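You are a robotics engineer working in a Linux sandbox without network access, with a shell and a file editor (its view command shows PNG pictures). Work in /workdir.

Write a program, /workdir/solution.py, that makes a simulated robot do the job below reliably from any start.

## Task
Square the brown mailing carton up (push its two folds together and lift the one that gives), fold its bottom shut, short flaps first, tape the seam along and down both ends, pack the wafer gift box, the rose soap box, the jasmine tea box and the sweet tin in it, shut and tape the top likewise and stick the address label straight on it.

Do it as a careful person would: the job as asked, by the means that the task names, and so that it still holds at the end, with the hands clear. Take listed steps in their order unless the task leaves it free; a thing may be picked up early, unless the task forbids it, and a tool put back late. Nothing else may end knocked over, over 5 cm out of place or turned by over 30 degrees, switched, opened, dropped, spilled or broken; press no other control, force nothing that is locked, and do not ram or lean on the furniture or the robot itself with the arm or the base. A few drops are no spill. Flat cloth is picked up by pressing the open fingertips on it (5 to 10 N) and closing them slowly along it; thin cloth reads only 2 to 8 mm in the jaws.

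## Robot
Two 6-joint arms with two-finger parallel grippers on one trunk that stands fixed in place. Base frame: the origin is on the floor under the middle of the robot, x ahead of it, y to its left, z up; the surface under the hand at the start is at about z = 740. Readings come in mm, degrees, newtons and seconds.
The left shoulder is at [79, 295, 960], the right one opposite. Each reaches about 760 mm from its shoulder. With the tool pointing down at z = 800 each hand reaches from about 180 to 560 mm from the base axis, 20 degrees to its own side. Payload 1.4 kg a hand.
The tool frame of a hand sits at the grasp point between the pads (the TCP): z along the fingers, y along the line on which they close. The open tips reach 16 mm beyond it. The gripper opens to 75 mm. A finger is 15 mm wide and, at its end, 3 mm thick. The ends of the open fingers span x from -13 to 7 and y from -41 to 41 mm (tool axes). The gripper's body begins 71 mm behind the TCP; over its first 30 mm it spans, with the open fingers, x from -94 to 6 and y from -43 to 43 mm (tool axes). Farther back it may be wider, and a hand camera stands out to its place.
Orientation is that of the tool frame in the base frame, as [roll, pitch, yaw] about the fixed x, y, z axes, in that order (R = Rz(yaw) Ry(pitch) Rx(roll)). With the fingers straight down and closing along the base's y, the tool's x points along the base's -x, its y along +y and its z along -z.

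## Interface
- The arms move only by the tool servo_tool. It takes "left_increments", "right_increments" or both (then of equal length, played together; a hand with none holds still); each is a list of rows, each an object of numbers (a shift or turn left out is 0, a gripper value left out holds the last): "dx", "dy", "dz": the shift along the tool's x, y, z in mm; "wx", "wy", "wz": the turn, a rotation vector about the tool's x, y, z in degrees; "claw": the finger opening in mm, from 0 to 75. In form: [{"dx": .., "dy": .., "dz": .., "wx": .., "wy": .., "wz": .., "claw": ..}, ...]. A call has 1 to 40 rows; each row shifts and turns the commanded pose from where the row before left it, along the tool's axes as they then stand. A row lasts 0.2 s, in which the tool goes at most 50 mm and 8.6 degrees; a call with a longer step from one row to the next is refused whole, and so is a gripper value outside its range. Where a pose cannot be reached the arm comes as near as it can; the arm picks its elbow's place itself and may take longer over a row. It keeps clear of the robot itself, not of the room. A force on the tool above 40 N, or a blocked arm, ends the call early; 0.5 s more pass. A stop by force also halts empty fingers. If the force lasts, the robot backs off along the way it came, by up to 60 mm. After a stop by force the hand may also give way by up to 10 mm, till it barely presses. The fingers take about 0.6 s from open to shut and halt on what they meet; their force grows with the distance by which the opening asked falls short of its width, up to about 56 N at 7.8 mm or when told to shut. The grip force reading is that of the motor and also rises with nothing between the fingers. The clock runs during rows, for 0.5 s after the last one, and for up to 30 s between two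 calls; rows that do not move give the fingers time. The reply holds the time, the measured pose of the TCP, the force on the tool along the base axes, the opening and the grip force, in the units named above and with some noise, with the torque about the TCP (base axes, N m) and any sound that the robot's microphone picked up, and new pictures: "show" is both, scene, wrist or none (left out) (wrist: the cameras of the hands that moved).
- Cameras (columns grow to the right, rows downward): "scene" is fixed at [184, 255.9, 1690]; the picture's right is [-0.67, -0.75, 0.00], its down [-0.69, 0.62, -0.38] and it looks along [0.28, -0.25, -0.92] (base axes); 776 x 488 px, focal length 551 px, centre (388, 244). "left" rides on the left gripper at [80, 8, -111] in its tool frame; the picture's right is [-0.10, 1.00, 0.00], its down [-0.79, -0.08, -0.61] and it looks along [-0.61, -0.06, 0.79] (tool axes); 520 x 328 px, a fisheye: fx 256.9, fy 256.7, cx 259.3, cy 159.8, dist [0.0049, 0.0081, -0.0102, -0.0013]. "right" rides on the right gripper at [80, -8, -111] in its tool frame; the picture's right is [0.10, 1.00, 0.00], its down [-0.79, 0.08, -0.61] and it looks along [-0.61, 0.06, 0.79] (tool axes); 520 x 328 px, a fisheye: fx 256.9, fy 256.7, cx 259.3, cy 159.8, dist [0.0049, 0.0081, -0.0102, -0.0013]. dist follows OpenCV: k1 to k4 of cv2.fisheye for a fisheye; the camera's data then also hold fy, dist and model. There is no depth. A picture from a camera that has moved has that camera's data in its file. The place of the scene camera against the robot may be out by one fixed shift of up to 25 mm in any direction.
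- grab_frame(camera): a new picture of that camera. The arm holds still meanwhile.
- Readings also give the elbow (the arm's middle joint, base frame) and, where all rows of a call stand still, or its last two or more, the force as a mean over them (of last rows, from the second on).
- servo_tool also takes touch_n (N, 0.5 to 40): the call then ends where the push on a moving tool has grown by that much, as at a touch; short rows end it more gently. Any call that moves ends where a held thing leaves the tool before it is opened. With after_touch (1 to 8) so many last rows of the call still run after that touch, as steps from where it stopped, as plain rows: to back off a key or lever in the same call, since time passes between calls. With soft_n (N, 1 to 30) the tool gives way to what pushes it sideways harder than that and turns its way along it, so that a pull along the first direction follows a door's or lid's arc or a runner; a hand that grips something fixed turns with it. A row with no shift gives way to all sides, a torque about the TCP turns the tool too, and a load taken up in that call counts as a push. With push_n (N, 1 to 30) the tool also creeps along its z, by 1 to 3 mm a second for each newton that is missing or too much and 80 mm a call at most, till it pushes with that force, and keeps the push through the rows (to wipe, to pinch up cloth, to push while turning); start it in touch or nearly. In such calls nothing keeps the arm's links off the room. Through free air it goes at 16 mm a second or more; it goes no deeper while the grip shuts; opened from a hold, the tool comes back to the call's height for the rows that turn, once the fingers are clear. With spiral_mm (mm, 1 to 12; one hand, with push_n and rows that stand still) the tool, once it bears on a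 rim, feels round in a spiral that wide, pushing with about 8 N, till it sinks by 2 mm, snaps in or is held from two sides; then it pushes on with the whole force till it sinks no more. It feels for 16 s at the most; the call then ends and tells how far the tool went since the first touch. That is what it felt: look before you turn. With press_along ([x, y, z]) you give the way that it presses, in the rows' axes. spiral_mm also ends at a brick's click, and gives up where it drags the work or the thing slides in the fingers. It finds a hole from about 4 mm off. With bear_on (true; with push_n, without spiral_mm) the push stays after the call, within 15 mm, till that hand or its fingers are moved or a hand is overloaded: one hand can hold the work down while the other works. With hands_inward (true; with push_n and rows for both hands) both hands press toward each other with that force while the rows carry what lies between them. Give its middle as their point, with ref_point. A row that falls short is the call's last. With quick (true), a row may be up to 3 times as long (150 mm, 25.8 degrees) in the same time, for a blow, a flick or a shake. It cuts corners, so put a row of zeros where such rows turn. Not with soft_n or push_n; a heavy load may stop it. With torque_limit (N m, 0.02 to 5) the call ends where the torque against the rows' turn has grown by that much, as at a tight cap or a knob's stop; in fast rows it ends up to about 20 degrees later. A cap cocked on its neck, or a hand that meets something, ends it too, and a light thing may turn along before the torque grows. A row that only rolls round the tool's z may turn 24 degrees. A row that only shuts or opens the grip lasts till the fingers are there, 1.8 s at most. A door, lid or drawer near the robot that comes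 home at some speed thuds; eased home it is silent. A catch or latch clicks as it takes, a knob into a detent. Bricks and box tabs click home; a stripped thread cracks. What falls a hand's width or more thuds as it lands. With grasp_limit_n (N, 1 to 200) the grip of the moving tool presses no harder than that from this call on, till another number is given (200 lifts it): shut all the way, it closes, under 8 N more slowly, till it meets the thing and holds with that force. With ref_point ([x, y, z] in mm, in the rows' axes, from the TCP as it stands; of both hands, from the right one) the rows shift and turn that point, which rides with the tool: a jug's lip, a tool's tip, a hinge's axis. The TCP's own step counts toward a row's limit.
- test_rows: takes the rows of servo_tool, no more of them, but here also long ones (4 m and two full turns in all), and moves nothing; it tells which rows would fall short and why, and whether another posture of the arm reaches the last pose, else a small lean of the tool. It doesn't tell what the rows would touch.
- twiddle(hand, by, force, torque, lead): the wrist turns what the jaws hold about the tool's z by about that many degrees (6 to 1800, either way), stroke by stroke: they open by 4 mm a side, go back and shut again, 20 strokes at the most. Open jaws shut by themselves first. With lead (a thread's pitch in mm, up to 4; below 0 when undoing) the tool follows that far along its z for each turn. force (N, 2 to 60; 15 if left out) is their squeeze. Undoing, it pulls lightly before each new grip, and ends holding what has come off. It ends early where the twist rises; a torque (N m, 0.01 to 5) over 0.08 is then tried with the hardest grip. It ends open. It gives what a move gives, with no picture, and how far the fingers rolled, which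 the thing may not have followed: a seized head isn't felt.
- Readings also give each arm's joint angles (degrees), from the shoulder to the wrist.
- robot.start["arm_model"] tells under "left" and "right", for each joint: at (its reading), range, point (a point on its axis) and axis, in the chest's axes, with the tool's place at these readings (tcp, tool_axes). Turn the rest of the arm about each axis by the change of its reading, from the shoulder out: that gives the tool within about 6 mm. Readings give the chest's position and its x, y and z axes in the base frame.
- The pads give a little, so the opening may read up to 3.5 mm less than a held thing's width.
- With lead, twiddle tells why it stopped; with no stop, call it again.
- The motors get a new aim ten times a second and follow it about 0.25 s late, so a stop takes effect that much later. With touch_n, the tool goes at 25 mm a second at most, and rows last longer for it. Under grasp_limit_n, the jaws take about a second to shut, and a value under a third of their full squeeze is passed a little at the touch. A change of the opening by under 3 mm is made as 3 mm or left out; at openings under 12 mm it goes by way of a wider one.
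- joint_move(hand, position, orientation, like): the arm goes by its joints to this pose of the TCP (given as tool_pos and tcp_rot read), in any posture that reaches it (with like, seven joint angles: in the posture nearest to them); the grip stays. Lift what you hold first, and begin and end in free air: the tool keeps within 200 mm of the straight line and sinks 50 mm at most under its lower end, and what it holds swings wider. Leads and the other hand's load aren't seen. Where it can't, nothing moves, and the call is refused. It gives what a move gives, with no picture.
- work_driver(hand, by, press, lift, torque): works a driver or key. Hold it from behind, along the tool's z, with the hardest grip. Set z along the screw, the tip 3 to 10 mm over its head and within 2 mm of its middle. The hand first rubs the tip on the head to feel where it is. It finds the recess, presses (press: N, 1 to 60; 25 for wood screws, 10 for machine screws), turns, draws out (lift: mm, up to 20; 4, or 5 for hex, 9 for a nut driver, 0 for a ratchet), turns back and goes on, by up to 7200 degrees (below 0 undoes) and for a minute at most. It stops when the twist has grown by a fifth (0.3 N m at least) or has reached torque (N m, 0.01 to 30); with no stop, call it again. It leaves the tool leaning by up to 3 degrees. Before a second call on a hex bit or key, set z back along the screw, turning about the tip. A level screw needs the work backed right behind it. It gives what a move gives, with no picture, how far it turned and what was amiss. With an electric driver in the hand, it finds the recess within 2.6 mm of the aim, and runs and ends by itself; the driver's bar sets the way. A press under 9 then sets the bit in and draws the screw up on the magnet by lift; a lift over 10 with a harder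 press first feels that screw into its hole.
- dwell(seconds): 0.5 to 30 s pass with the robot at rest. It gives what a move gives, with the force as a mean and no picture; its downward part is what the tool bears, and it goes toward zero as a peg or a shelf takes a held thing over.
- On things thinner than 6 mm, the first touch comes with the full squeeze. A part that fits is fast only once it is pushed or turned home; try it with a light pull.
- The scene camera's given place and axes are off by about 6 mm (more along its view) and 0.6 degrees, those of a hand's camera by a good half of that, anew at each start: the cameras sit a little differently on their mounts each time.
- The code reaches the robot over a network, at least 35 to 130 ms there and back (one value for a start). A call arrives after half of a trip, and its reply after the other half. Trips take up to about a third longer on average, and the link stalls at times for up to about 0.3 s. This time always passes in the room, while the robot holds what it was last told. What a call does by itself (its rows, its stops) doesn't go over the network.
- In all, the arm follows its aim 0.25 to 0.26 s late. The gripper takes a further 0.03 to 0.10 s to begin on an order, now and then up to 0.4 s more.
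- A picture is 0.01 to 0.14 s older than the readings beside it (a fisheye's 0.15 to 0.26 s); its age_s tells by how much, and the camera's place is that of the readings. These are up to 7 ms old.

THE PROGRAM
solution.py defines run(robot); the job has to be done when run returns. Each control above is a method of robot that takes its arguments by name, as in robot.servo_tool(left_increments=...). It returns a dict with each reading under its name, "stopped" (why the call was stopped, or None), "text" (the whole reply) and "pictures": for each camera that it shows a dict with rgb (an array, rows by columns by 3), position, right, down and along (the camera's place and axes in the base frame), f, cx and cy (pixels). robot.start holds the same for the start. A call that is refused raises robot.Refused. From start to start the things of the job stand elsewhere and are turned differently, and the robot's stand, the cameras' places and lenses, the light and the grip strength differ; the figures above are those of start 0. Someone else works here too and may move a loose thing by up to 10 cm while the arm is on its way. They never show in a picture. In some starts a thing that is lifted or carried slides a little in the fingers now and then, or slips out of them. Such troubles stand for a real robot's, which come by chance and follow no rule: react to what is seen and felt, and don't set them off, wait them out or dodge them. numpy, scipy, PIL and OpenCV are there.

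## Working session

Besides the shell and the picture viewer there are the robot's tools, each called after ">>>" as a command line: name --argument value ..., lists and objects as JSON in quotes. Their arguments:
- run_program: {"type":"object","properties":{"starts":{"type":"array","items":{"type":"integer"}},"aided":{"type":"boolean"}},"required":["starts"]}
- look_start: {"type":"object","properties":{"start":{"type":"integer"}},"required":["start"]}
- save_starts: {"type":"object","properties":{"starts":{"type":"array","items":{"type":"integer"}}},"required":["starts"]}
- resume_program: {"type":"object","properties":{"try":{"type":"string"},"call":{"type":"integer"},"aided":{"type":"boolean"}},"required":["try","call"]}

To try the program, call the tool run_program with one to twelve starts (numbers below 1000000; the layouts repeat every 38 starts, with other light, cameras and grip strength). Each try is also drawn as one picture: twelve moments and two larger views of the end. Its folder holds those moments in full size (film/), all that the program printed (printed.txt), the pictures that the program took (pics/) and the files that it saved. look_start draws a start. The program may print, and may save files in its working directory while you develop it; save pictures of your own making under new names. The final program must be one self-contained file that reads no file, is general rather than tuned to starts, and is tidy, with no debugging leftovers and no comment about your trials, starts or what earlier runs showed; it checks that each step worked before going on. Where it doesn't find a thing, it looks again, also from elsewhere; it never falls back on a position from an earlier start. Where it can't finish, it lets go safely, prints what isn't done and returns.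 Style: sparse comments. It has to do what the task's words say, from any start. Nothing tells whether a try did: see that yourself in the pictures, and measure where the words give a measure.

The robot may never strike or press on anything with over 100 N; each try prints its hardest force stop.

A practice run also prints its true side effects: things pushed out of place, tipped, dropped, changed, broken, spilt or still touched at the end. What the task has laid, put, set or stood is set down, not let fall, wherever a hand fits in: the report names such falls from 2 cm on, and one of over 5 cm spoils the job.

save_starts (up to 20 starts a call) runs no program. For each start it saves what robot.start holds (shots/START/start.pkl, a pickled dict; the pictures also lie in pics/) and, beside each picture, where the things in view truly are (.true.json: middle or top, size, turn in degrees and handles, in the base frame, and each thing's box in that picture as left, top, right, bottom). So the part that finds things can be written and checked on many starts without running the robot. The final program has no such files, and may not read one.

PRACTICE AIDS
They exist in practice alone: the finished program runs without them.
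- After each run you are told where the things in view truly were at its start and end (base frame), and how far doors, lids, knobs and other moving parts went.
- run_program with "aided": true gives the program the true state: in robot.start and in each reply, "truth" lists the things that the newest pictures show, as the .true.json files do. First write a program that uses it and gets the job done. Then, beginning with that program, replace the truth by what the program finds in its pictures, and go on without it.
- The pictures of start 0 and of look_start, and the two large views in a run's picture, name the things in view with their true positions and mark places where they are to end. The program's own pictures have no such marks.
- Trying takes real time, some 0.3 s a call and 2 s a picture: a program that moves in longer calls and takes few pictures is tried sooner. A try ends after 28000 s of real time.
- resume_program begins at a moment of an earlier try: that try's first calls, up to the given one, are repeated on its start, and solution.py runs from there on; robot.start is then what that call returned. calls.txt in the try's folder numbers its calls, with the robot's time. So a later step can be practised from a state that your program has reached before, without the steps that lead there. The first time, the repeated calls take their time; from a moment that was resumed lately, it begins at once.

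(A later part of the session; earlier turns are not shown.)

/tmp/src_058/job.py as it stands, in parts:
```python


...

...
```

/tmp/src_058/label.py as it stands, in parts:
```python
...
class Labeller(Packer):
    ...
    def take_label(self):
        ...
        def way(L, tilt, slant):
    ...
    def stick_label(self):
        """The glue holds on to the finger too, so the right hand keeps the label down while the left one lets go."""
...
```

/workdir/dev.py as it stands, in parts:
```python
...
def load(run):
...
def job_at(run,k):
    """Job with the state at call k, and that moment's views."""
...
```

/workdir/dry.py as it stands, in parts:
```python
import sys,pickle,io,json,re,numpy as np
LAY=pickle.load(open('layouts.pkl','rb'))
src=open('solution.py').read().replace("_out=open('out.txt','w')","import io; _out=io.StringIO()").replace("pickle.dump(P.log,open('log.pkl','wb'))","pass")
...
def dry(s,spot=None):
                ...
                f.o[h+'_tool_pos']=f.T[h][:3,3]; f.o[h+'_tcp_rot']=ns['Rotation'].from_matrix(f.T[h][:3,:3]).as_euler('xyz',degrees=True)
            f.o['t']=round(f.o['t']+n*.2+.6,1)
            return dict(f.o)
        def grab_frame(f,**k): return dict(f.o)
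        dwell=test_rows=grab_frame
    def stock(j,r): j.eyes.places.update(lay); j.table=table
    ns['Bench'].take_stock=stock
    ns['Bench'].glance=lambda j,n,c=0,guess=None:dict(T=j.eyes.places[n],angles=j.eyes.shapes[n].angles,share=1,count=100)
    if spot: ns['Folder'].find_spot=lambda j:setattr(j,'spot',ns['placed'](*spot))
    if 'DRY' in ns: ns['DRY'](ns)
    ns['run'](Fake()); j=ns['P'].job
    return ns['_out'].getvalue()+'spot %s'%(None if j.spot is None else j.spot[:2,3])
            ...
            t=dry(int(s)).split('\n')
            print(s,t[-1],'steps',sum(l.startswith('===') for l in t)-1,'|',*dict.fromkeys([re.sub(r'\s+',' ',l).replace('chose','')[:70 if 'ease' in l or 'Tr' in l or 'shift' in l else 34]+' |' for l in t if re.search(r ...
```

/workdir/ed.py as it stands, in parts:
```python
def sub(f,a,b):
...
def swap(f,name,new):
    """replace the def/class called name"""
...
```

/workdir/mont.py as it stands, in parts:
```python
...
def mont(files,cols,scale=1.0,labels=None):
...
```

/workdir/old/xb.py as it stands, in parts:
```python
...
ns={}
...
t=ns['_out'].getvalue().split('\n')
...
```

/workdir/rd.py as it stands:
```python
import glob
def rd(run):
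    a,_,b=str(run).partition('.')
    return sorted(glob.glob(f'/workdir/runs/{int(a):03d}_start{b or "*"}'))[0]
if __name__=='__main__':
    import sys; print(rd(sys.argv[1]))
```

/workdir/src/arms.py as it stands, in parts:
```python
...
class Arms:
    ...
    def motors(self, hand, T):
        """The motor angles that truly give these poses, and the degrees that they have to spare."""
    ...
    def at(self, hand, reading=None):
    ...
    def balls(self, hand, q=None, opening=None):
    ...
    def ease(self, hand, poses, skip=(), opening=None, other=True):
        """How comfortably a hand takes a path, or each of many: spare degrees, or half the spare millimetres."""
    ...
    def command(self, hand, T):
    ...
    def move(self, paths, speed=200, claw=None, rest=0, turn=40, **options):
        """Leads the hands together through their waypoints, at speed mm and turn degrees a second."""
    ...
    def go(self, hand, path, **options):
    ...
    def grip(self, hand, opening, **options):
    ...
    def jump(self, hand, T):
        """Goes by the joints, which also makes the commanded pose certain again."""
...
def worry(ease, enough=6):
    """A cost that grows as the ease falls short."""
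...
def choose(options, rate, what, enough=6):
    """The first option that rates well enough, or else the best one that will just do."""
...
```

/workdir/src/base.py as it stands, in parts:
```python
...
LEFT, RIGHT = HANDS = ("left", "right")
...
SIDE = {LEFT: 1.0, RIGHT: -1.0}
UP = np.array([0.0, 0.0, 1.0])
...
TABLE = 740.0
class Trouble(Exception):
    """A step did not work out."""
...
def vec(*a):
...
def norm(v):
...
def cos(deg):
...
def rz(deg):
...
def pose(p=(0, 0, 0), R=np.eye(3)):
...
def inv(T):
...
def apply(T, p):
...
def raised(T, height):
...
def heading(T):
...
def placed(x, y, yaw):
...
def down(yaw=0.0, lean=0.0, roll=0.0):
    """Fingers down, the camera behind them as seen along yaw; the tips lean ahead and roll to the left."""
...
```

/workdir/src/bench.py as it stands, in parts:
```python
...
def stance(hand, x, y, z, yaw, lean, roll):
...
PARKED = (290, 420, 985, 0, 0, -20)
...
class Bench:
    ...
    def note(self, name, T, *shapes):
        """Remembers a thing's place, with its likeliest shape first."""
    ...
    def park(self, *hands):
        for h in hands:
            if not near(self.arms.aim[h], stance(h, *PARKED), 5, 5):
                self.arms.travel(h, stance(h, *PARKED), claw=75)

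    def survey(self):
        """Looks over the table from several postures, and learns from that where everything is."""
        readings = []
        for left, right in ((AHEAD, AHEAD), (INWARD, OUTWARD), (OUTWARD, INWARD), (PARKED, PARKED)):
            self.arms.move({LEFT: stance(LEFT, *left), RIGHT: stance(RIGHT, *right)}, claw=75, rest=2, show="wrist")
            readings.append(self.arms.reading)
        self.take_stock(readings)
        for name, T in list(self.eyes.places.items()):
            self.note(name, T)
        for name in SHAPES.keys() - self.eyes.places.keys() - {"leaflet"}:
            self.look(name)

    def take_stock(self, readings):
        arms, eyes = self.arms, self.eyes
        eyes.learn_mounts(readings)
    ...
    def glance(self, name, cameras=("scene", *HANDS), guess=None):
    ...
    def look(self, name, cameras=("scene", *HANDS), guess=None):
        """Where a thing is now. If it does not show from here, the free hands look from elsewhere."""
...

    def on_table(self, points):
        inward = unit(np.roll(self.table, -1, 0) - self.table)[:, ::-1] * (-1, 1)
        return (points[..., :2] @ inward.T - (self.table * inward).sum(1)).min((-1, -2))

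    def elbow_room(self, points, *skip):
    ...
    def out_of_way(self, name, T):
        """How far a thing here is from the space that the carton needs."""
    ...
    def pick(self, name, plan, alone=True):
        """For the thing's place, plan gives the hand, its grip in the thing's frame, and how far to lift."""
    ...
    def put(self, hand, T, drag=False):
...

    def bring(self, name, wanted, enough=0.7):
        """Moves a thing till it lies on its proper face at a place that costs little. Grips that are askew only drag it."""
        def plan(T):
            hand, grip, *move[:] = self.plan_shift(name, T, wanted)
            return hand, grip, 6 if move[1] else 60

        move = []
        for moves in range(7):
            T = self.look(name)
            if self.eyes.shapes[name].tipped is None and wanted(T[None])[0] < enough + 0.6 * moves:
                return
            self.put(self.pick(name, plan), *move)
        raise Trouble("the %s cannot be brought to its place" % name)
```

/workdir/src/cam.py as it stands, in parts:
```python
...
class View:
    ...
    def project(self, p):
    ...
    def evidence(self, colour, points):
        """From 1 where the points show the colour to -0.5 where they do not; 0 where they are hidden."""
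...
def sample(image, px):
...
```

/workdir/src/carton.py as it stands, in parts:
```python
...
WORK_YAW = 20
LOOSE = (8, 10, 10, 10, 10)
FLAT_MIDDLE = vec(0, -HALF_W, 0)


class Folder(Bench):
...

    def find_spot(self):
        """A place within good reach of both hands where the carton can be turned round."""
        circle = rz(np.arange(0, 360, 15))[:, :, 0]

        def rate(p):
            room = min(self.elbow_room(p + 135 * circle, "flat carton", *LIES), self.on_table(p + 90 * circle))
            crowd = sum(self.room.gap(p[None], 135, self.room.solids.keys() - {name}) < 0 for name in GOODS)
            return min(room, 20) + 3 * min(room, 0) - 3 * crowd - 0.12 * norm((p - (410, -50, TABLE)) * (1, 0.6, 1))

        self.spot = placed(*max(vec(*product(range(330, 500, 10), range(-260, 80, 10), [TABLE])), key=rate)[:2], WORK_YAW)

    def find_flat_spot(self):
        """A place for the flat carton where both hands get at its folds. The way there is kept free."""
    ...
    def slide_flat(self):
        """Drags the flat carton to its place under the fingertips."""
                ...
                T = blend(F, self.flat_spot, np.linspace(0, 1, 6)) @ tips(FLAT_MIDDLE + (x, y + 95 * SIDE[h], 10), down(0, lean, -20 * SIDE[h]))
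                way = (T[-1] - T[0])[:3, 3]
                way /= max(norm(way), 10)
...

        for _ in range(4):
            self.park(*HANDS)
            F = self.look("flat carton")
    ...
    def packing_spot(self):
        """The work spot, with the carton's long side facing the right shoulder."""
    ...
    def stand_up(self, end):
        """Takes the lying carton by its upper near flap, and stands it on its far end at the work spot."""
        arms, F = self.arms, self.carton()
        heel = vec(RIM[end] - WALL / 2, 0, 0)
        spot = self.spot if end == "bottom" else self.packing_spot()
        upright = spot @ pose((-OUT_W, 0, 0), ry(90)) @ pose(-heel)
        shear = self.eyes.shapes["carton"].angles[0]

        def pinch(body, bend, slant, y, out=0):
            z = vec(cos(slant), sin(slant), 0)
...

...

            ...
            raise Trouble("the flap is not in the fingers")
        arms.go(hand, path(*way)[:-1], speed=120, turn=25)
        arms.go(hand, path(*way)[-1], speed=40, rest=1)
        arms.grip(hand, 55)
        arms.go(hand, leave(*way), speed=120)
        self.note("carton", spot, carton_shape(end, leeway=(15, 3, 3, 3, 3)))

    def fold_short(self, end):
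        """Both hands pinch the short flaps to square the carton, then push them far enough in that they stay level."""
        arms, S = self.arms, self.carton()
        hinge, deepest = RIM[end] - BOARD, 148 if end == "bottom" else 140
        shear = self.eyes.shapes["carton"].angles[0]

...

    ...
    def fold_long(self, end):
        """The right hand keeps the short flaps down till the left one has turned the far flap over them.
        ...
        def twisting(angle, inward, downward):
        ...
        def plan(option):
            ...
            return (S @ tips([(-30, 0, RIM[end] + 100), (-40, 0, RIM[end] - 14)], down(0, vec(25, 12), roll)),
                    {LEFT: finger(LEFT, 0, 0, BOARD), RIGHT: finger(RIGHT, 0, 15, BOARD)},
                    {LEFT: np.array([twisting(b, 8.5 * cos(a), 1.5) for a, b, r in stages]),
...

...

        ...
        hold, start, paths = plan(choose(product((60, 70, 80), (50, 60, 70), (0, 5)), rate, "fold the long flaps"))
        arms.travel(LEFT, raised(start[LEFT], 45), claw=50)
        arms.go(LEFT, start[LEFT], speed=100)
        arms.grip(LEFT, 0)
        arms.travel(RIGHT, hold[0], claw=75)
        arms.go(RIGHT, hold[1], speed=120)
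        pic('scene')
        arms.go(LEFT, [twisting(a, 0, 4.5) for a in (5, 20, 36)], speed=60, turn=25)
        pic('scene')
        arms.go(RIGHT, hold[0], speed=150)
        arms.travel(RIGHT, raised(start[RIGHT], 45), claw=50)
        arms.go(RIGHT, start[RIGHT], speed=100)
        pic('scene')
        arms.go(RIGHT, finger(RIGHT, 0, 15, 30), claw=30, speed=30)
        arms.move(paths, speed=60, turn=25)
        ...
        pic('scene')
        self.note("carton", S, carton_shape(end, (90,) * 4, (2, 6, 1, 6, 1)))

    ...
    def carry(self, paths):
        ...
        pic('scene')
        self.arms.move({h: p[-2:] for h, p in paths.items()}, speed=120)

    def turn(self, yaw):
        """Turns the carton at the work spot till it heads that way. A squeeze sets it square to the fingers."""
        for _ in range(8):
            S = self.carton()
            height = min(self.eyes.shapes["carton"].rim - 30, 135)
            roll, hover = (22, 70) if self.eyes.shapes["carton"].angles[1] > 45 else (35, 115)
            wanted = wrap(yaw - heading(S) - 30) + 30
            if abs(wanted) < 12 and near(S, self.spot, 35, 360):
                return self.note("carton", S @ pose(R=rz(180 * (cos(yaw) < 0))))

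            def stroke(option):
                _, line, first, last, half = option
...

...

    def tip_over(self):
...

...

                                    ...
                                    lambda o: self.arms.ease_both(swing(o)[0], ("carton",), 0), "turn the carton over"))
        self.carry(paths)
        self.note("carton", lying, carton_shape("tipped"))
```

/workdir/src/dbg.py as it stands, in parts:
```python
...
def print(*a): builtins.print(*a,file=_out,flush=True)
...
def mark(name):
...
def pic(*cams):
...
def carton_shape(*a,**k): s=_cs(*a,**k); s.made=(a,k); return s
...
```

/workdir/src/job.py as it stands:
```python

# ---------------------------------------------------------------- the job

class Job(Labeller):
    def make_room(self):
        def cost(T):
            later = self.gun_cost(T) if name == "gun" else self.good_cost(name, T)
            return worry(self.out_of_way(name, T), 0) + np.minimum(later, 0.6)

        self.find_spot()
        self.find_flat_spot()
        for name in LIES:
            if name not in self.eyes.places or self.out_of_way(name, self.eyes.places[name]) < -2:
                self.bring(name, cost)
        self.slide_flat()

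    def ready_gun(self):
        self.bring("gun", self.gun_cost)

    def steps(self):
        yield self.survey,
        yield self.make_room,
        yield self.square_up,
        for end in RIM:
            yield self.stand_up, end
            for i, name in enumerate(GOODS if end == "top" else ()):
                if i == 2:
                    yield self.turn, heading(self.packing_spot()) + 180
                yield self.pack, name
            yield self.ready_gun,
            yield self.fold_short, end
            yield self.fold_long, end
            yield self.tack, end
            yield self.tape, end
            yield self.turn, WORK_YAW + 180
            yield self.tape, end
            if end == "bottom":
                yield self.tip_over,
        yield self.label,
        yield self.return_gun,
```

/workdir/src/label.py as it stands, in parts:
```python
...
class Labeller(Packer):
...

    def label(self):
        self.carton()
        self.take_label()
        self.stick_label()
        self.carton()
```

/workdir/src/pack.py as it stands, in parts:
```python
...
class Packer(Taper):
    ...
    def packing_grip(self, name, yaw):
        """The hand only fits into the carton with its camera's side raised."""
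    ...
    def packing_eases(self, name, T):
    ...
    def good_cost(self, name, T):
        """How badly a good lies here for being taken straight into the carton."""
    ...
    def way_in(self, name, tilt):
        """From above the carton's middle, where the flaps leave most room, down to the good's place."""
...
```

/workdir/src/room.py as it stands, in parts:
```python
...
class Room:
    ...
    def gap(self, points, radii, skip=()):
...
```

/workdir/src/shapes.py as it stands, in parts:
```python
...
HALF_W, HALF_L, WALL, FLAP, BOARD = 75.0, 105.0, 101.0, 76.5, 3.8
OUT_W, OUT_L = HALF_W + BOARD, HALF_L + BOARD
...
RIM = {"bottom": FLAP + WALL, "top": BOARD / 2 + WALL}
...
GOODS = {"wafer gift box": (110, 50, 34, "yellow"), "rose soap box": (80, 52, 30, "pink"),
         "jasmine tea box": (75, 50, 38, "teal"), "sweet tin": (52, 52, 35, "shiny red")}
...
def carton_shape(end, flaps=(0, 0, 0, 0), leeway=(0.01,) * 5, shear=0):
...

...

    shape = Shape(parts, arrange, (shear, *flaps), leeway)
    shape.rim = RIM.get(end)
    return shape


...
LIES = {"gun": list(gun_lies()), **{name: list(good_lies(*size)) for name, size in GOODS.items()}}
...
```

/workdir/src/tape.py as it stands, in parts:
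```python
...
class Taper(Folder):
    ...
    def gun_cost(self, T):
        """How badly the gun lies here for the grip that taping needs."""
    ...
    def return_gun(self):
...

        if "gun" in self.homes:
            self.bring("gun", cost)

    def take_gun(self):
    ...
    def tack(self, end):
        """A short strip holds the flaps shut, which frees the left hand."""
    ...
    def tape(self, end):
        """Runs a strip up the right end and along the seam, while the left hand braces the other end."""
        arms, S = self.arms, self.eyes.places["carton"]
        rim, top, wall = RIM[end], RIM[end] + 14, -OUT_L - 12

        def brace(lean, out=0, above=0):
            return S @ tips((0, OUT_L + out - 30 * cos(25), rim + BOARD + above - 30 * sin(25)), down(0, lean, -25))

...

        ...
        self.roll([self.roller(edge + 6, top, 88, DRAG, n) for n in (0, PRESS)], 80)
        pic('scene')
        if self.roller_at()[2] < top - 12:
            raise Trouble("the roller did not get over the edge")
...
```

```bash
cd /workdir; sort -n /tmp/d1.txt /tmp/d2.txt | cut -c1-420; ps aux | grep dry.py | head -3 | cut -c1-100
```

```text
0 spot [410. -50.] steps 27 |  shift rose soap box right drag cost 4.1 [601 -78] -165 -> [ 590 -175] |
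1 spot [410. -50.] steps 27 |  shift wafer gift box left drag cost 3.8 [701 30] 104 -> [625 70] 119  |  shift jasmine tea box right drag cost 3.3 [590 -70] -159 -> [ 590 -17 |
2 spot [410. -50.] steps 27 |  shift jasmine tea box left drag cost 2.8 [597 94] 45 -> [555 175] 59  |   take the label -1.5 (65 -30) (15 |  ease left -1: spare 11 at 1 [ 37 -3 163 18 128 -48]; robot -3 at [1 6 |
3 spot [420. -80.] steps 1 |   slide the carton -6.3 (80 0 25)  |  ease right -6: spare -6 at 2 [-27 -6 180 -19 80 17]; robot -53 at [ 3 | Trouble: no room or reach to slide the carton |
4 spot [410. -50.] steps 27 |
5 spot [410. -50.] steps 27 |  shift jasmine tea box left drag cost 3.0 [636 124] -113 -> [555 175]  |
6 spot [410. -50.] steps 27 |  shift wafer gift box left drag cost 2.9 [629 241] 99 -> [625 245] 119 |  shift rose soap box left drag cost 3.5 [648 -42] 106 -> [625 -35] 119 |
7 spot [410. -60.] steps 27 |  shift wafer gift box left drag cost 3.2 [737 199] -147 -> [660 210] - |  shift rose soap box left drag cost 7.8 [740 75] 64 -> [695 105] 14 z  |
8 spot [410. -50.] steps 27 |  shift gun right cost 3.1 [ 345 -350] -59 -> [ 347 -395] -12 z [ 0. 0. |
9 spot [410. -50.] steps 27 |  shift wafer gift box left drag cost 3.8 [592 66] 59 -> [625 70] 105 z |  shift jasmine tea box right drag cost 3.1 [ 608 -101] -169 -> [ 555 - |
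10 spot [410. -50.] steps 27 |  shift rose soap box right drag cost 3.6 [645 -67] 85 -> [660 -70] 45  |  shift jasmine tea box left drag cost 3.1 [635 29] -165 -> [590 70] 16 |
11 spot [410. -50.] steps 27 |
12 spot [440. -70.] steps 15 |  shift wafer gift box left drag cost 3.6 [704 218] -153 -> [660 245] 1 | Trouble: the carton will not turn |
13 spot [410. -50.] steps 27 |  shift rose soap box right drag cost 6.2 [567 -90] 81 -> [ 590 -175] 7 |
14 spot [410. -50.] steps 27 |
15 spot [430. -50.] steps 27 |  shift rose soap box left drag cost 5.5 [696 52] 82 -> [660 70] 119 z  |
16 spot [410. -50.] steps 27 |  shift rose soap box right cost 3.1 [600 -61] 13 -> [ 380 -280] 29 z [ |
17 spot [430. -50.] steps 27 |  shift rose soap box left drag cost 3.4 [687 110] 113 -> [625 105] 119 |  shift gun right cost 3.2 [ 555 -280] 59 -> [ 638 -330] 10 z [ 0.4 0.  |
18 spot [440. -50.] steps 27 |  shift jasmine tea box left drag cost 4.5 [709 78] -91 -> [695 105] -4 |  shift gun right cost 3.1 [ 485 -420] 45 -> [ 537 -476] 2 z [ 0.2 0. - |
19 spot [410. -50.] steps 27 |  shift rose soap box right drag cost 3.3 [641 -75] 91 -> [ 625 -140] 7 |
20 spot [400.  40.] steps 13 |   reach into the carton -6.8 8 (3, |  ease right -7: spare 4 at 0 [35 47 44 82 68 82]; feeder -14 at [5 1]; | Trouble: no room or reach to reach into the carton |
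21 spot [410. -50.] steps 27 |  shift jasmine tea box right drag cost 5.2 [706 -41] -23 -> [660 0] -4 |  shift gun right cost 3.1 [ 380 -525] 14 -> [ 399 -432] -12 z [ 0.2 0. |
22 spot [410. -50.] steps 27 |  shift rose soap box left drag cost 3.1 [593 25] -87 -> [590 35] -75 z |   take the label -2.2 (65 15) (15, |  ease left -2: spare 2 at 0 [ -17 -44 158 49 66 -113]; robot -4 at [1  |
23 spot [410. -50.] steps 27 |  shift jasmine tea box right drag cost 1.8 [ 609 -133] 93 -> [ 590 -17 |
24 spot [410. -50.] steps 27 |   get at the folds 0.6 {'left': (0 |   take the label 0.8 (65 -30) (15, |
25 spot [410. -70.] steps 27 |  shift gun right cost 3.1 [ 345 -490] -90 -> [ 274 -524] -17 z [ 0.2 0 |
26 spot [410. -50.] steps 27 |
27 spot [410. -50.] steps 27 |
28 spot [410. -50.] steps 27 |
29 spot [410. -50.] steps 27 |  shift jasmine tea box left drag cost 3.0 [654 109] -11 -> [625 105] 0 |
31 spot [410. -50.] steps 27 |
agent    10000  0.0  0.0   4320  2664 ?        S    02:01   0:00 grep dry.py
```

```bash
cd /workdir; pkill -f dry.py; grep -n "=== \(8\|9\|10\) " runs/058_start{5,18,27,32}/out.txt | cut -d: -f1,3; cat > /tmp/e.py <<'E'
from dev import *
import re
ims=[]
for run in ('58.5','58.18','58.27'):
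    T=open(rd(run)+'/out.txt').read(); L=load(run)
    k=int(re.search(r'=== 8 .* at call (\d+)',T).group(1))
    while 'left_tool_pos' in L[k+1]: k+=1
    j,V=job_at(run,k+3); S=j.eyes.places['carton']
    for c in ('scene','right','left'):
        v=V[c]; p=np.int_(np.clip(v.project(apply(S,(0,0,130))),(130,110),(v.w-130,v.h-110)))
        ims.append(np.uint8(np.clip(v.rgb[p[1]-110:p[1]+110,p[0]-130:p[0]+130,::-1]*255,0,255)))
cv2.imwrite('v/a.png',mont(ims,3,1.1,['']*9))
E
python3 - < /tmp/e.py
```

```text
runs/058_start5/out.txt:=== 8 tape ['bottom'] done at call 142
runs/058_start5/out.txt:=== 9 turn [200] done at call 168 (no readings)
runs/058_start5/out.txt:=== 10 tape ['bottom'] done at call 195
runs/058_start18/out.txt:=== 8 tape ['bottom'] done at call 120
runs/058_start18/out.txt:=== 9 turn [200] done at call 146 (no readings)
runs/058_start18/out.txt:=== 10 tape ['bottom'] done at call 173
runs/058_start27/out.txt:=== 8 tape ['bottom'] done at call 128
runs/058_start27/out.txt:=== 9 turn [200] done at call 154 (no readings)
runs/058_start27/out.txt:=== 10 tape ['bottom'] done at call 181
runs/058_start32/out.txt:=== 8 tape ['bottom'] done at call 127
runs/058_start32/out.txt:=== 9 turn [200] done at call 164 (no readings)
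runs/058_start32/out.txt:=== 10 tape ['bottom'] done at call 189
```

View /workdir/v/a.png

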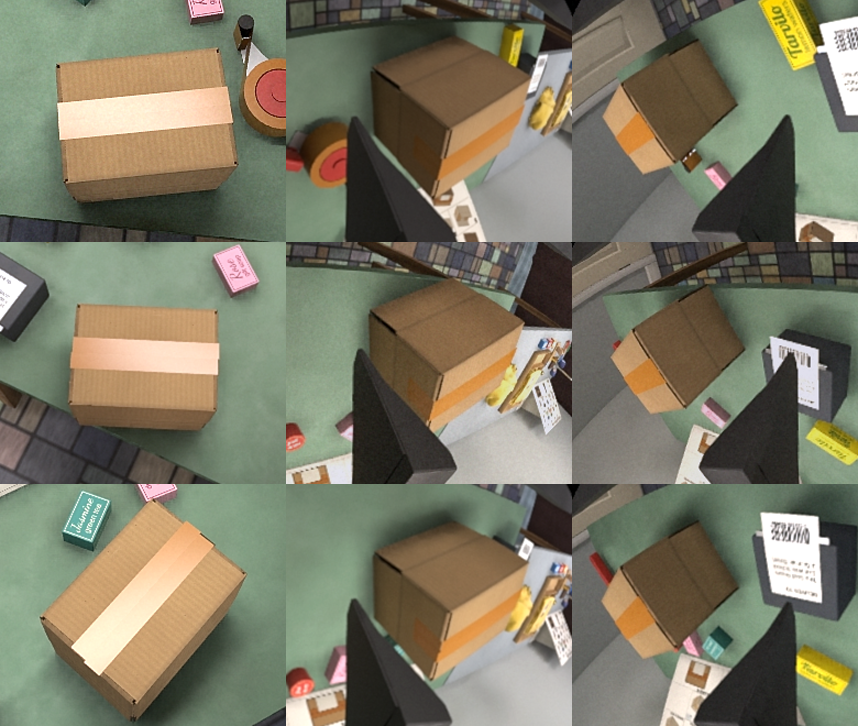

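```bash
cd /workdir; cat > /tmp/e.py <<'E'
from dev import *
import re
np.set_printoptions(linewidth=200)
for run in ('58.5','58.18','58.27','58.32','58.29'):
    T=open(rd(run)+'/out.txt').read(); L=load(run)
    k=int(re.search(r'=== 8 .* at call (\d+)',T).group(1))
    while 'left_tool_pos' in L[k+1]: k+=1
    j,V=job_at(run,k+3); S=j.eyes.places['carton']; rim=RIM['bottom']
    for c,sg in (('right',-1),('left',1)):
        v=V[c]
        track=[(0,sg*OUT_L,rim-d) for d in (85,70,55,40,25,12)]+[(0,sg*y,rim+BOARD) for y in range(99,-100,-18)]
        def tone(xs):
            P=vec(*track)[:,None]+vec(*[(x,0,0) for x in xs]); px=v.project(apply(S,P)); w=sample(v.clear,px)
            rgb=(sample(v.rgb,px)*w[...,None]).sum(1)+1e-6
            return np.where(w.mean(1)>.3,np.log(rgb[:,0]/rgb[:,2]),np.nan)
        d=tone(range(-14,15,2))-tone([*range(-56,-33,3),*range(35,57,3)])
        print(run,c[0],' '.join('%3d'%(100*x) if x==x else '  -' for x in d))
E
python3 - < /tmp/e.py
```

```text
58.5 r   0  -2  46  38  33  33  64  59  61  59  57  55  53  51  50  48  47  42
58.5 l   0  -1   0   0   0   1  87  82  81  80  78  78  76  76  76  76  73  47
58.18 r  -4  -1  42  36  25  28  64  52  52  52  54  52  56  56  59  63  66  62
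58.18 l   0   1   0   0   0   0  77  74  75  74  71  73  69  71  70  69  70  57
58.27 r  -1   0  25  33  32  33  64  59  59  57  55  55  54  54  57  59  60  70
58.27 l   0   1   1  -1   0   0  79  78  75  75  73  74  73  72  72  71  72  50
58.32 r   0   0  26  25  22  21  65  62  64  63  65  66  69  71  73  78  83  60
58.32 l  -1   1   0   0   0   0  80  75  76  74  72  71  71  70  69  68  68  56
58.29 r   0   0  30  38  36  34  70  66  68  69  71  73  76  79  84  88  88  45
58.29 l  -1   0   0   0   0   0  78  76  76  75  75  75  74  73  74  73  73  48
```

```bash
cd /workdir
cat > /tmp/e.py <<'E'
from ed import *
sub('shapes','    shape.rim = RIM.get(end)\n','    shape.end = end\n')
sub('bench',"self.arms.travel(h, stance(h, *PARKED), claw=75)","self.arms.travel(h, stance(h, *PARKED), claw=None if self.arms.load[h] else 75, rest=1)")
sub('bench','''            self.look(name)

    def take_stock''','''            self.look(name)
        return True

    def take_stock''')
sub('bench','''    def on_table(self''','''    def look_round(self):
        self.park(*HANDS)
        for name in (*LIES, "feeder"):
            if name in self.eyes.places or name == "gun":
                self.glance(name)

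    def on_table(self''')
s=open('src/bench.py').read()
open('src/bench.py','w').write(s+'''
    def let_go(self):
        """Backs off, puts down what is held, and parks the hands."""
        arms = self.arms
        for h in (RIGHT, LEFT):
            with suppress(Trouble):
                opening = min(arms.opening(h) + 16, 75) if arms.shut[h] and not arms.load[h] else None
                arms.go(h, arms.at(h), claw=opening)
                if self.room.gap(*arms.balls(h), ("robot",)) < 60:
                    ways = [raised(arms.at(h) @ pose(-back * UP), up) for back, up in ((25, 40), (45, 10), (0, 45), (20, 0))]
                    arms.go(h, choose(ways, lambda T: arms.motors(h, T)[1], "back off", 1), speed=80)
        for h in (LEFT, RIGHT):
            with suppress(Trouble):
                if arms.load[h] and "taken" in arms.load[h]:
                    self.put(h, arms.load[h]["taken"])
                self.park(h)
        for h in HANDS:
            with suppress(Trouble):
                self.park(h)
            arms.jump(h, stance(h, *PARKED))
''')
swap('carton','find_spot','''
    def find_spot(self):
        """A place within good reach of both hands where the carton can be turned round."""
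        circle = rz(np.arange(0, 360, 15))[:, :, 0]

        def rate(p):
            room = min(self.elbow_room(p[None], "flat carton", *LIES) - 135, self.on_table(p + 90 * circle))
            crowd = sum(self.room.gap(p[None], 135, self.room.solids.keys() - {name}) < 0 for name in GOODS)
            return min(room, 20) + 3 * min(room, 0) - 3 * crowd - 0.12 * norm((p - (410, -50, TABLE)) * (1, 0.6, 1))

        self.spot = placed(*max(vec(*product(range(330, 500, 10), range(-260, 80, 10), [TABLE])), key=rate)[:2], WORK_YAW)
''')
swap('carton','carton','''
    def carton(self, *shapes):
        """Looks at the carton with the hands out of the way."""
        self.note("carton", self.eyes.places["carton"], *shapes)
        self.park(*HANDS)
        return self.look("carton")

    def flaps(self, end):
        """How far the far, left, near and right flaps are folded in."""
        shape = self.eyes.shapes["carton"]
        self.carton(shape, shut_carton(end), *(carton_shape(end, a, LOOSE, shape.angles[0]) for a in FOLDS))
        return self.eyes.shapes["carton"].angles[1:]
''')
sub('carton','''FLAT_MIDDLE = vec(0, -HALF_W, 0)
''','''FOLDS = ((0, 0, 0, 0), (0, 85, 0, 85), (0, 85, 0, 0), (0, 0, 0, 85), (35, 88, 0, 88), (0, 88, 45, 88), (45, 88, 45, 88))
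FLAT_MIDDLE = vec(0, -HALF_W, 0)


def shut_carton(end):
    return carton_shape(end, (90,) * 4, (2, 6, 1, 6, 1))
''')
sub('carton','''        for _ in range(4):
            F = planned = self.eyes.places["flat carton"]''','''        if "carton" in self.eyes.places:
            return True
        for _ in range(4):
            F = planned = self.eyes.places["flat carton"]''')
sub('carton','''        heel = vec(RIM[end] - WALL / 2, 0, 0)
''','''        lying, standing = self.eyes.shapes["carton"], carton_shape(end, leeway=(15, 3, 3, 3, 3))
        if lying.end == end:
            return True
        heel = vec(RIM[end] - WALL / 2, 0, 0)
''')
sub('carton','''        shear = self.eyes.shapes["carton"].angles[0]

        def pinch''','''        shear = lying.angles[0]

        def pinch''')
sub('carton','''        arms.go(hand, path(*way)[:-1], speed=120, turn=25)
''','''        self.note("carton", F, lying, standing)
        arms.go(hand, path(*way)[:-1], speed=120, turn=25)
''')
sub('carton','self.note("carton", spot, carton_shape(end, leeway=(15, 3, 3, 3, 3)))','self.note("carton", spot, standing, lying)')
sub('carton','''        arms.travel(LEFT, raised(start[LEFT], 45), claw=50)
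        arms.go(LEFT, start[LEFT], speed=100)
        arms.grip(LEFT, 0)
        arms.travel(RIGHT, hold[0], claw=75)
        arms.go(RIGHT, hold[1], speed=120)
        pic('scene')
        arms.go(LEFT, [twisting(a, 0, 4.5) for a in (5, 20, 36)], speed=60, turn=25)
        pic('scene')
        arms.go(RIGHT, hold[0], speed=150)
''','''        if min(far, close) > 33:
            arms.travel(LEFT, raised(finger(LEFT, 45, 0, 74, 58), 45), claw=74)
            for angle, opening, r, force in ((45, 74, 58, 4), (60, 60, 54, 9), (75, 48, 54, 12), (90, 42, 54, 13)):
                arms.go(LEFT, finger(LEFT, angle, 0, opening, r, 0, force), claw=opening, speed=60, rest=1)
            return self.note("carton", S, shut_carton(end))
        arms.travel(LEFT, raised(start[LEFT] @ pose(-far * UP), 45 - far), claw=50)
        arms.go(LEFT, start[LEFT], speed=100)
        if not 0.8 < arms.grip(LEFT, 0) < 9:
            raise Trouble("the flap is not in the fingers")
        if max(far, close) < 30:
            arms.travel(RIGHT, hold[0], claw=75)
            arms.go(RIGHT, hold[1], speed=120)
            arms.go(LEFT, [twisting(max(a, far), 0, 4.5) for a in (5, 20, 36)], speed=60, turn=25)
            arms.go(RIGHT, hold[0], speed=150)
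''')
sub('carton','''        arms.go(RIGHT, start[RIGHT], speed=100)
        pic('scene')
''','''        arms.go(RIGHT, start[RIGHT], speed=100)
''')
sub('carton','{LEFT: finger(LEFT, 0, 0, BOARD), RIGHT','{LEFT: finger(LEFT, far, far, BOARD), RIGHT')
sub('carton','''        arms, S = self.arms, self.carton()

        def finger(h, angle, roll''','''        arms, S = self.arms, self.eyes.places["carton"]
        far, close = (min(a, 45) * (a > 10) for a in self.eyes.shapes["carton"].angles[1::2])

        def finger(h, angle, roll''')
sub('carton','self.note("carton", S, carton_shape(end, (90,) * 4, (2, 6, 1, 6, 1)))','self.note("carton", S, shut_carton(end))')
sub('carton','''        arms, S = self.arms, self.carton()
        hinge, deepest''','''        arms, S = self.arms, self.eyes.places["carton"]
        hinge, deepest''')
sub('carton','''            S = self.carton()
            height = min(self.eyes.shapes["carton"].rim - 30, 135)
            roll, hover = (22, 70) if self.eyes.shapes["carton"].angles[1] > 45 else (35, 115)
''','''            S, shape = self.carton(), self.eyes.shapes["carton"]
            height = min(RIM[shape.end] - 30, 135)
            roll, hover = (22, 70) if shape.angles[1] > 70 else (35, 115)
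''')
sub('carton','''                return self.note("carton", S @ pose(R=rz(180 * (cos(yaw) < 0))))
''','''                self.note("carton", S @ pose(R=rz(180 * (cos(yaw) < 0))))
                return True
''')
sub('carton','''        S = self.carton()
        pivot, edge''','''        self.carton()
        if self.eyes.shapes["carton"].end != "bottom":
            return True
        self.turn(WORK_YAW)
        S = self.eyes.places["carton"]
        outcomes = carton_shape("tipped"), carton_shape("top"), shut_carton("bottom")
        pivot, edge''')
sub('carton','''        self.carry(paths)
        self.note("carton", lying, carton_shape("tipped"))''','''        self.note("carton", S, *outcomes[::-1])
        self.carry(paths)
        self.note("carton", lying, *outcomes)''')
sub('carton','''        pic('scene')
        self.arms.move({h: p[-2:]''','''        self.arms.move({h: p[-2:]''')
sub('tape','''            self.bring("gun", cost)
''','''            self.look_round()
            self.bring("gun", cost)
        return True
''')
s=open('src/tape.py').read()
open('src/tape.py','w').write(s+'''
    def taped(self, end):
        """Whether tape shows all down the right end, along the seam and down the left end. It is redder than the card."""
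        def redness(view, track, xs):
            px = view.project(apply(self.eyes.places["carton"], vec(*track)[:, None] + np.outer(xs, (1, 0, 0))))
            seen = sample(view.clear, px)
            rgb = (sample(view.rgb, px) * seen[..., None]).sum(1) + 1e-6
            return np.where(seen.mean(1) > 0.2, np.log(rgb[:, 0] / rgb[:, 2]), np.nan)

        walls, seam = {}, []
        for h in HANDS:
            track = [(0, SIDE[h] * OUT_L, RIM[end] - d) for d in (44, 33, 22, 11)] + [(0, y, RIM[end] + BOARD) for y in range(-99, 100, 18)]
            view = self.eyes.view(h)
            excess = redness(view, track, range(-14, 15, 2)) - redness(view, track, np.r_[-56:-33:3, 35:57:3])
            print('   tape', h, np.int_(np.nan_to_num(100 * excess, nan=-99)))
            walls[h], seam = not np.any(excess[:4] < 0.1) and np.any(excess[:4] > 0.1), seam + [excess[4:]]
        return walls[RIGHT], np.all(np.fmax(*seam) > 0.25), walls[LEFT]

    def seal(self, end):
        """Does what comes next toward shutting and taping the upper end."""
        flaps = self.flaps(end)
        if min(flaps[1::2]) < 50 and max(flaps[::2]) < 25:
            return self.fold_short(end)
        shut = min(flaps[::2]) > 75
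        right, seam, left = self.taped(end) if shut else (False,) * 3
        if right and seam and left:
            return True
        self.look_round()
        self.turn(WORK_YAW + 180 * (right and not left))
        if self.bring("gun", self.gun_cost):
            self.turn(WORK_YAW)
        if not shut:
            self.fold_long(end)
            self.tack(end)
        self.tape(end)
''')
sub('bench','''< enough + 0.6 * moves:
                return
''','''< 0.7 + 0.6 * moves:
                return moves
''')
sub('bench','def bring(self, name, wanted, enough=0.7):','def bring(self, name, wanted):')
swap('pack','pack','''
    def inside(self, name):
        """Whether the good's colour shows in the carton, from afar or else from right above it."""
        S = self.eyes.places["carton"]
        points = apply(S, list(product(range(-65, 66, 5), range(-95, 96, 5), [35])))
        for camera in ("scene", RIGHT):
            if camera == RIGHT:
                self.arms.travel(RIGHT, S @ pose((10, 0, 215), down(0, 0)), rest=1)
            n = (self.eyes.view(camera).evidence(GOODS[name][3], points) > 0.5).sum()
            print('   inside', name, camera, n)
            if n > 25:
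                return True
        self.park(RIGHT)
        return False

    def pack(self, name):
        def plan(T):
            eases = self.packing_eases(name, T)
            if eases.max() < -4:
                raise Trouble("the %s has been moved" % name)
            return RIGHT, self.packing_grip(name, LIES[name][0].turns[eases.argmax()]), 60

        arms = self.arms
        self.look_round()
        if name not in self.eyes.places:
            self.carton()
            if self.inside(name):
                return True
            self.look(name)
        self.bring(name, lambda T: self.good_cost(name, T))
        self.turn(heading(self.packing_spot()))
        tilt = choose((8, 14, 20), lambda t: arms.ease(RIGHT, self.way_in(name, t), ("carton",)), "reach into the carton")
        self.pick(name, plan)
        path = self.way_in(name, tilt)
        arms.travel(RIGHT, path[0])
        with suppress(Trouble):
            arms.go(RIGHT, path[1:-1], speed=90)
            arms.go(RIGHT, path[-1], speed=60, rest=1)
        print('   at', (inv(self.eyes.places["carton"]) @ arms.at(RIGHT))[:3, 3], 'for', (inv(self.eyes.places["carton"]) @ path[-1])[:3, 3])
        pic('scene', RIGHT)
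        height = arms.at(RIGHT)[2, 3]
        if height < path[-1, 2, 3] + 48:
            arms.load[RIGHT] = None
            arms.grip(RIGHT, GOODS[name][1] + 7)
        arms.go(RIGHT, [T for T in path[:0:-1] if T[2, 3] > height + 5] + [path[0]], speed=120)
        if arms.load[RIGHT]:
            raise Trouble("the %s does not go in" % name)
''')
swap('label','label','''
    def label(self):
        self.turn(WORK_YAW)
        if not self.arms.load[LEFT]:
            self.take_label()
        self.stick_label()
        self.carton()
        return True
''')
open('src/job.py','w').write('''

# ---------------------------------------------------------------- the job

class Job(Labeller):
    """Each step looks first, and gives True once nothing is left for it to do."""

    def make_room(self):
        def cost(T):
            later = self.gun_cost(T) if name == "gun" else self.good_cost(name, T)
            return worry(self.out_of_way(name, T), 0) + np.minimum(later, 0.6)

        self.find_spot()
        self.find_flat_spot()
        for name in LIES:
            if name not in self.eyes.places or self.out_of_way(name, self.eyes.places[name]) < -2:
                self.bring(name, cost)
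        self.slide_flat()
        return True

    def change_sides(self):
        return self.turn(heading(self.packing_spot()) + 180)

    def clear_off(self):
        self.park(*HANDS)
        return True

    def steps(self):
        packing = [("packing the " + name, self.pack, name) for name in GOODS]
        return [("finding the things", self.survey), ("making room", self.make_room),
                ("squaring the carton up", self.square_up), ("standing it on end", self.stand_up, "bottom"),
                ("shutting and taping its bottom", self.seal, "bottom"),
                ("turning it over", self.tip_over), ("standing it on its bottom", self.stand_up, "top"),
                *packing[:2], ("turning it round", self.change_sides), *packing[2:],
                ("shutting and taping its top", self.seal, "top"), ("sticking the label on", self.label),
                ("putting the tape gun back", self.return_gun), ("taking the hands away", self.clear_off)]

    def finish(self, what, step, *args):
        for _ in range(10):
            try:
                if step(*args):
                    return True
            except (Trouble, self.robot.Refused) as trouble:
                print("While %s: %s." % (what, trouble))
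                self.let_go()
        return False


def run(robot):
    job = Job(robot)
    steps = job.steps()
    while steps and job.finish(*steps[0]):
        del steps[0]
    if steps:
        job.let_go()
        print("Not done: %s." % ", ".join(step[0] for step in steps))
''')
swap('dbg','steps','''
def steps(j,upto=99,limit=4):
    n=0
    for i,(w,f,*a) in enumerate(j.steps()[:upto]):
        k=0
        while getattr(j,'done',0)<=i:
            try:
                if f(*a): j.done=i+1
            except (Trouble,P.Refused) as t:
                mark('TROUBLE in %s: %s [%s]'%(f.__name__,t,'/'.join(x.name for x in traceback.extract_tb(t.__traceback__)[2:] if x.name not in('go','move','send')))); n+=1
                if n>=limit: return
                j.let_go()
            k+=1; mark('%d %s %s %s'%(i,f.__name__,a,'done' if getattr(j,'done',0)>i else 'round'))
            if k>8: return print('TROUBLE: too many rounds')
''')
s=open('dry.py').read().replace("    if spot:","""    ns['Packer'].inside=lambda j,n:True
    tp=ns['Taper'].tape
    def tape(j,end): tp(j,end); j.strips=getattr(j,'strips',0)+1
    ns['Taper'].tape=tape; ns['Taper'].taped=lambda j,end:(True,True,j.strips%2==0)
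    ns['steps'].__defaults__=(99,1)
    if FAST:
        def travel(a,h,T,skip=(),margin=22,claw=None,rest=0):
            if a.motors(h,T)[1]<-4: raise ns['Trouble']('unreachable')
            f=a.robot.r; a.sent[h]=f.T[h]=a.command(h,T); a.go(h,T,claw=claw)
        ns['Arms'].travel=travel
    if spot:""").replace("LAY=pickle","FAST=__import__('os').environ.get('FAST')\nLAY=pickle").replace("sum(l.startswith('===') for l in t)-1","sum(l.startswith('===') and ' done ' in l for l in t)").replace("^Trouble|","TROUBLE|").replace("'Tr' in l","'TR' in l").replace("shift.*(drag|cost ([3-9]|inf))","shift.*cost ([5-9]|\\d\\d|inf)")
open('dry.py','w').write(s)
E
python3 - < /tmp/e.py && python3 xb.py && export OMP_NUM_THREADS=1 && time FAST=1 python3 -m cProfile -s cumtime dry.py s 0 | head -32 | cut -c1-140
```

```text
0 spot [410. -50.] steps 16 |
         7611605 function calls (7477996 primitive calls) in 69.205 seconds

   Ordered by: cumulative time

   ncalls  tottime  percall  cumtime  percall filename:lineno(function)
    530/1    0.004    0.000   69.205   69.205 {built-in method builtins.exec}
        1    0.000    0.000   69.205   69.205 dry.py:1(<module>)
        1    0.000    0.000   69.130   69.130 dry.py:7(dry)
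        1    0.000    0.000   68.672   68.672 solution.py:2032(run)
        1    0.000    0.000   68.670   68.670 solution.py:2102(main)
        1    0.000    0.000   68.670   68.670 solution.py:2073(steps)
       15    0.001    0.000   64.520    4.301 solution.py:1102(pick)
        9    0.000    0.000   64.516    7.168 solution.py:1187(bring)
        7    0.001    0.000   64.285    9.184 solution.py:1189(plan)
        7    0.110    0.016   64.285    9.184 solution.py:1158(plan_shift)
     1308    0.005    0.000   60.985    0.047 solution.py:2050(ease)
     1308    0.064    0.000   60.981    0.047 solution.py:553(ease)
     1136    0.009    0.000   60.943    0.054 solution.py:1099(grip_ease)
        8    0.000    0.000   60.652    7.582 solution.py:1806(pack)
     3759    0.553    0.000   55.485    0.015 solution.py:460(gap)
    38033    6.559    0.000   53.873    0.001 solution.py:424(block_gap)
   307438   40.015    0.000   40.015    0.000 {method 'reduce' of 'numpy.ufunc' objects}
    39478    0.029    0.000   26.994    0.001 {method 'max' of 'numpy.ndarray' objects}
    40445    0.018    0.000   26.966    0.001 _methods.py:41(_amax)
   136401    0.111    0.000   12.893    0.000 solution.py:30(norm)
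   141423    1.926    0.000   12.789    0.000 _linalg.py:2623(norm)
    41097    7.299    0.000    7.329    0.000 solution.py:95(apply)
     2364    0.224    0.000    4.802    0.002 solution.py:532(motors)
        8    0.000    0.000    4.358    0.545 solution.py:1744(seal)
       18    0.004    0.000    3.219    0.179 solution.py:1778(packing_eases)
       14    0.000    0.000    3.213    0.230 solution.py:1820(<lambda>)
real	1m9.406s
user	1m8.874s
sys	0m0.518s
```

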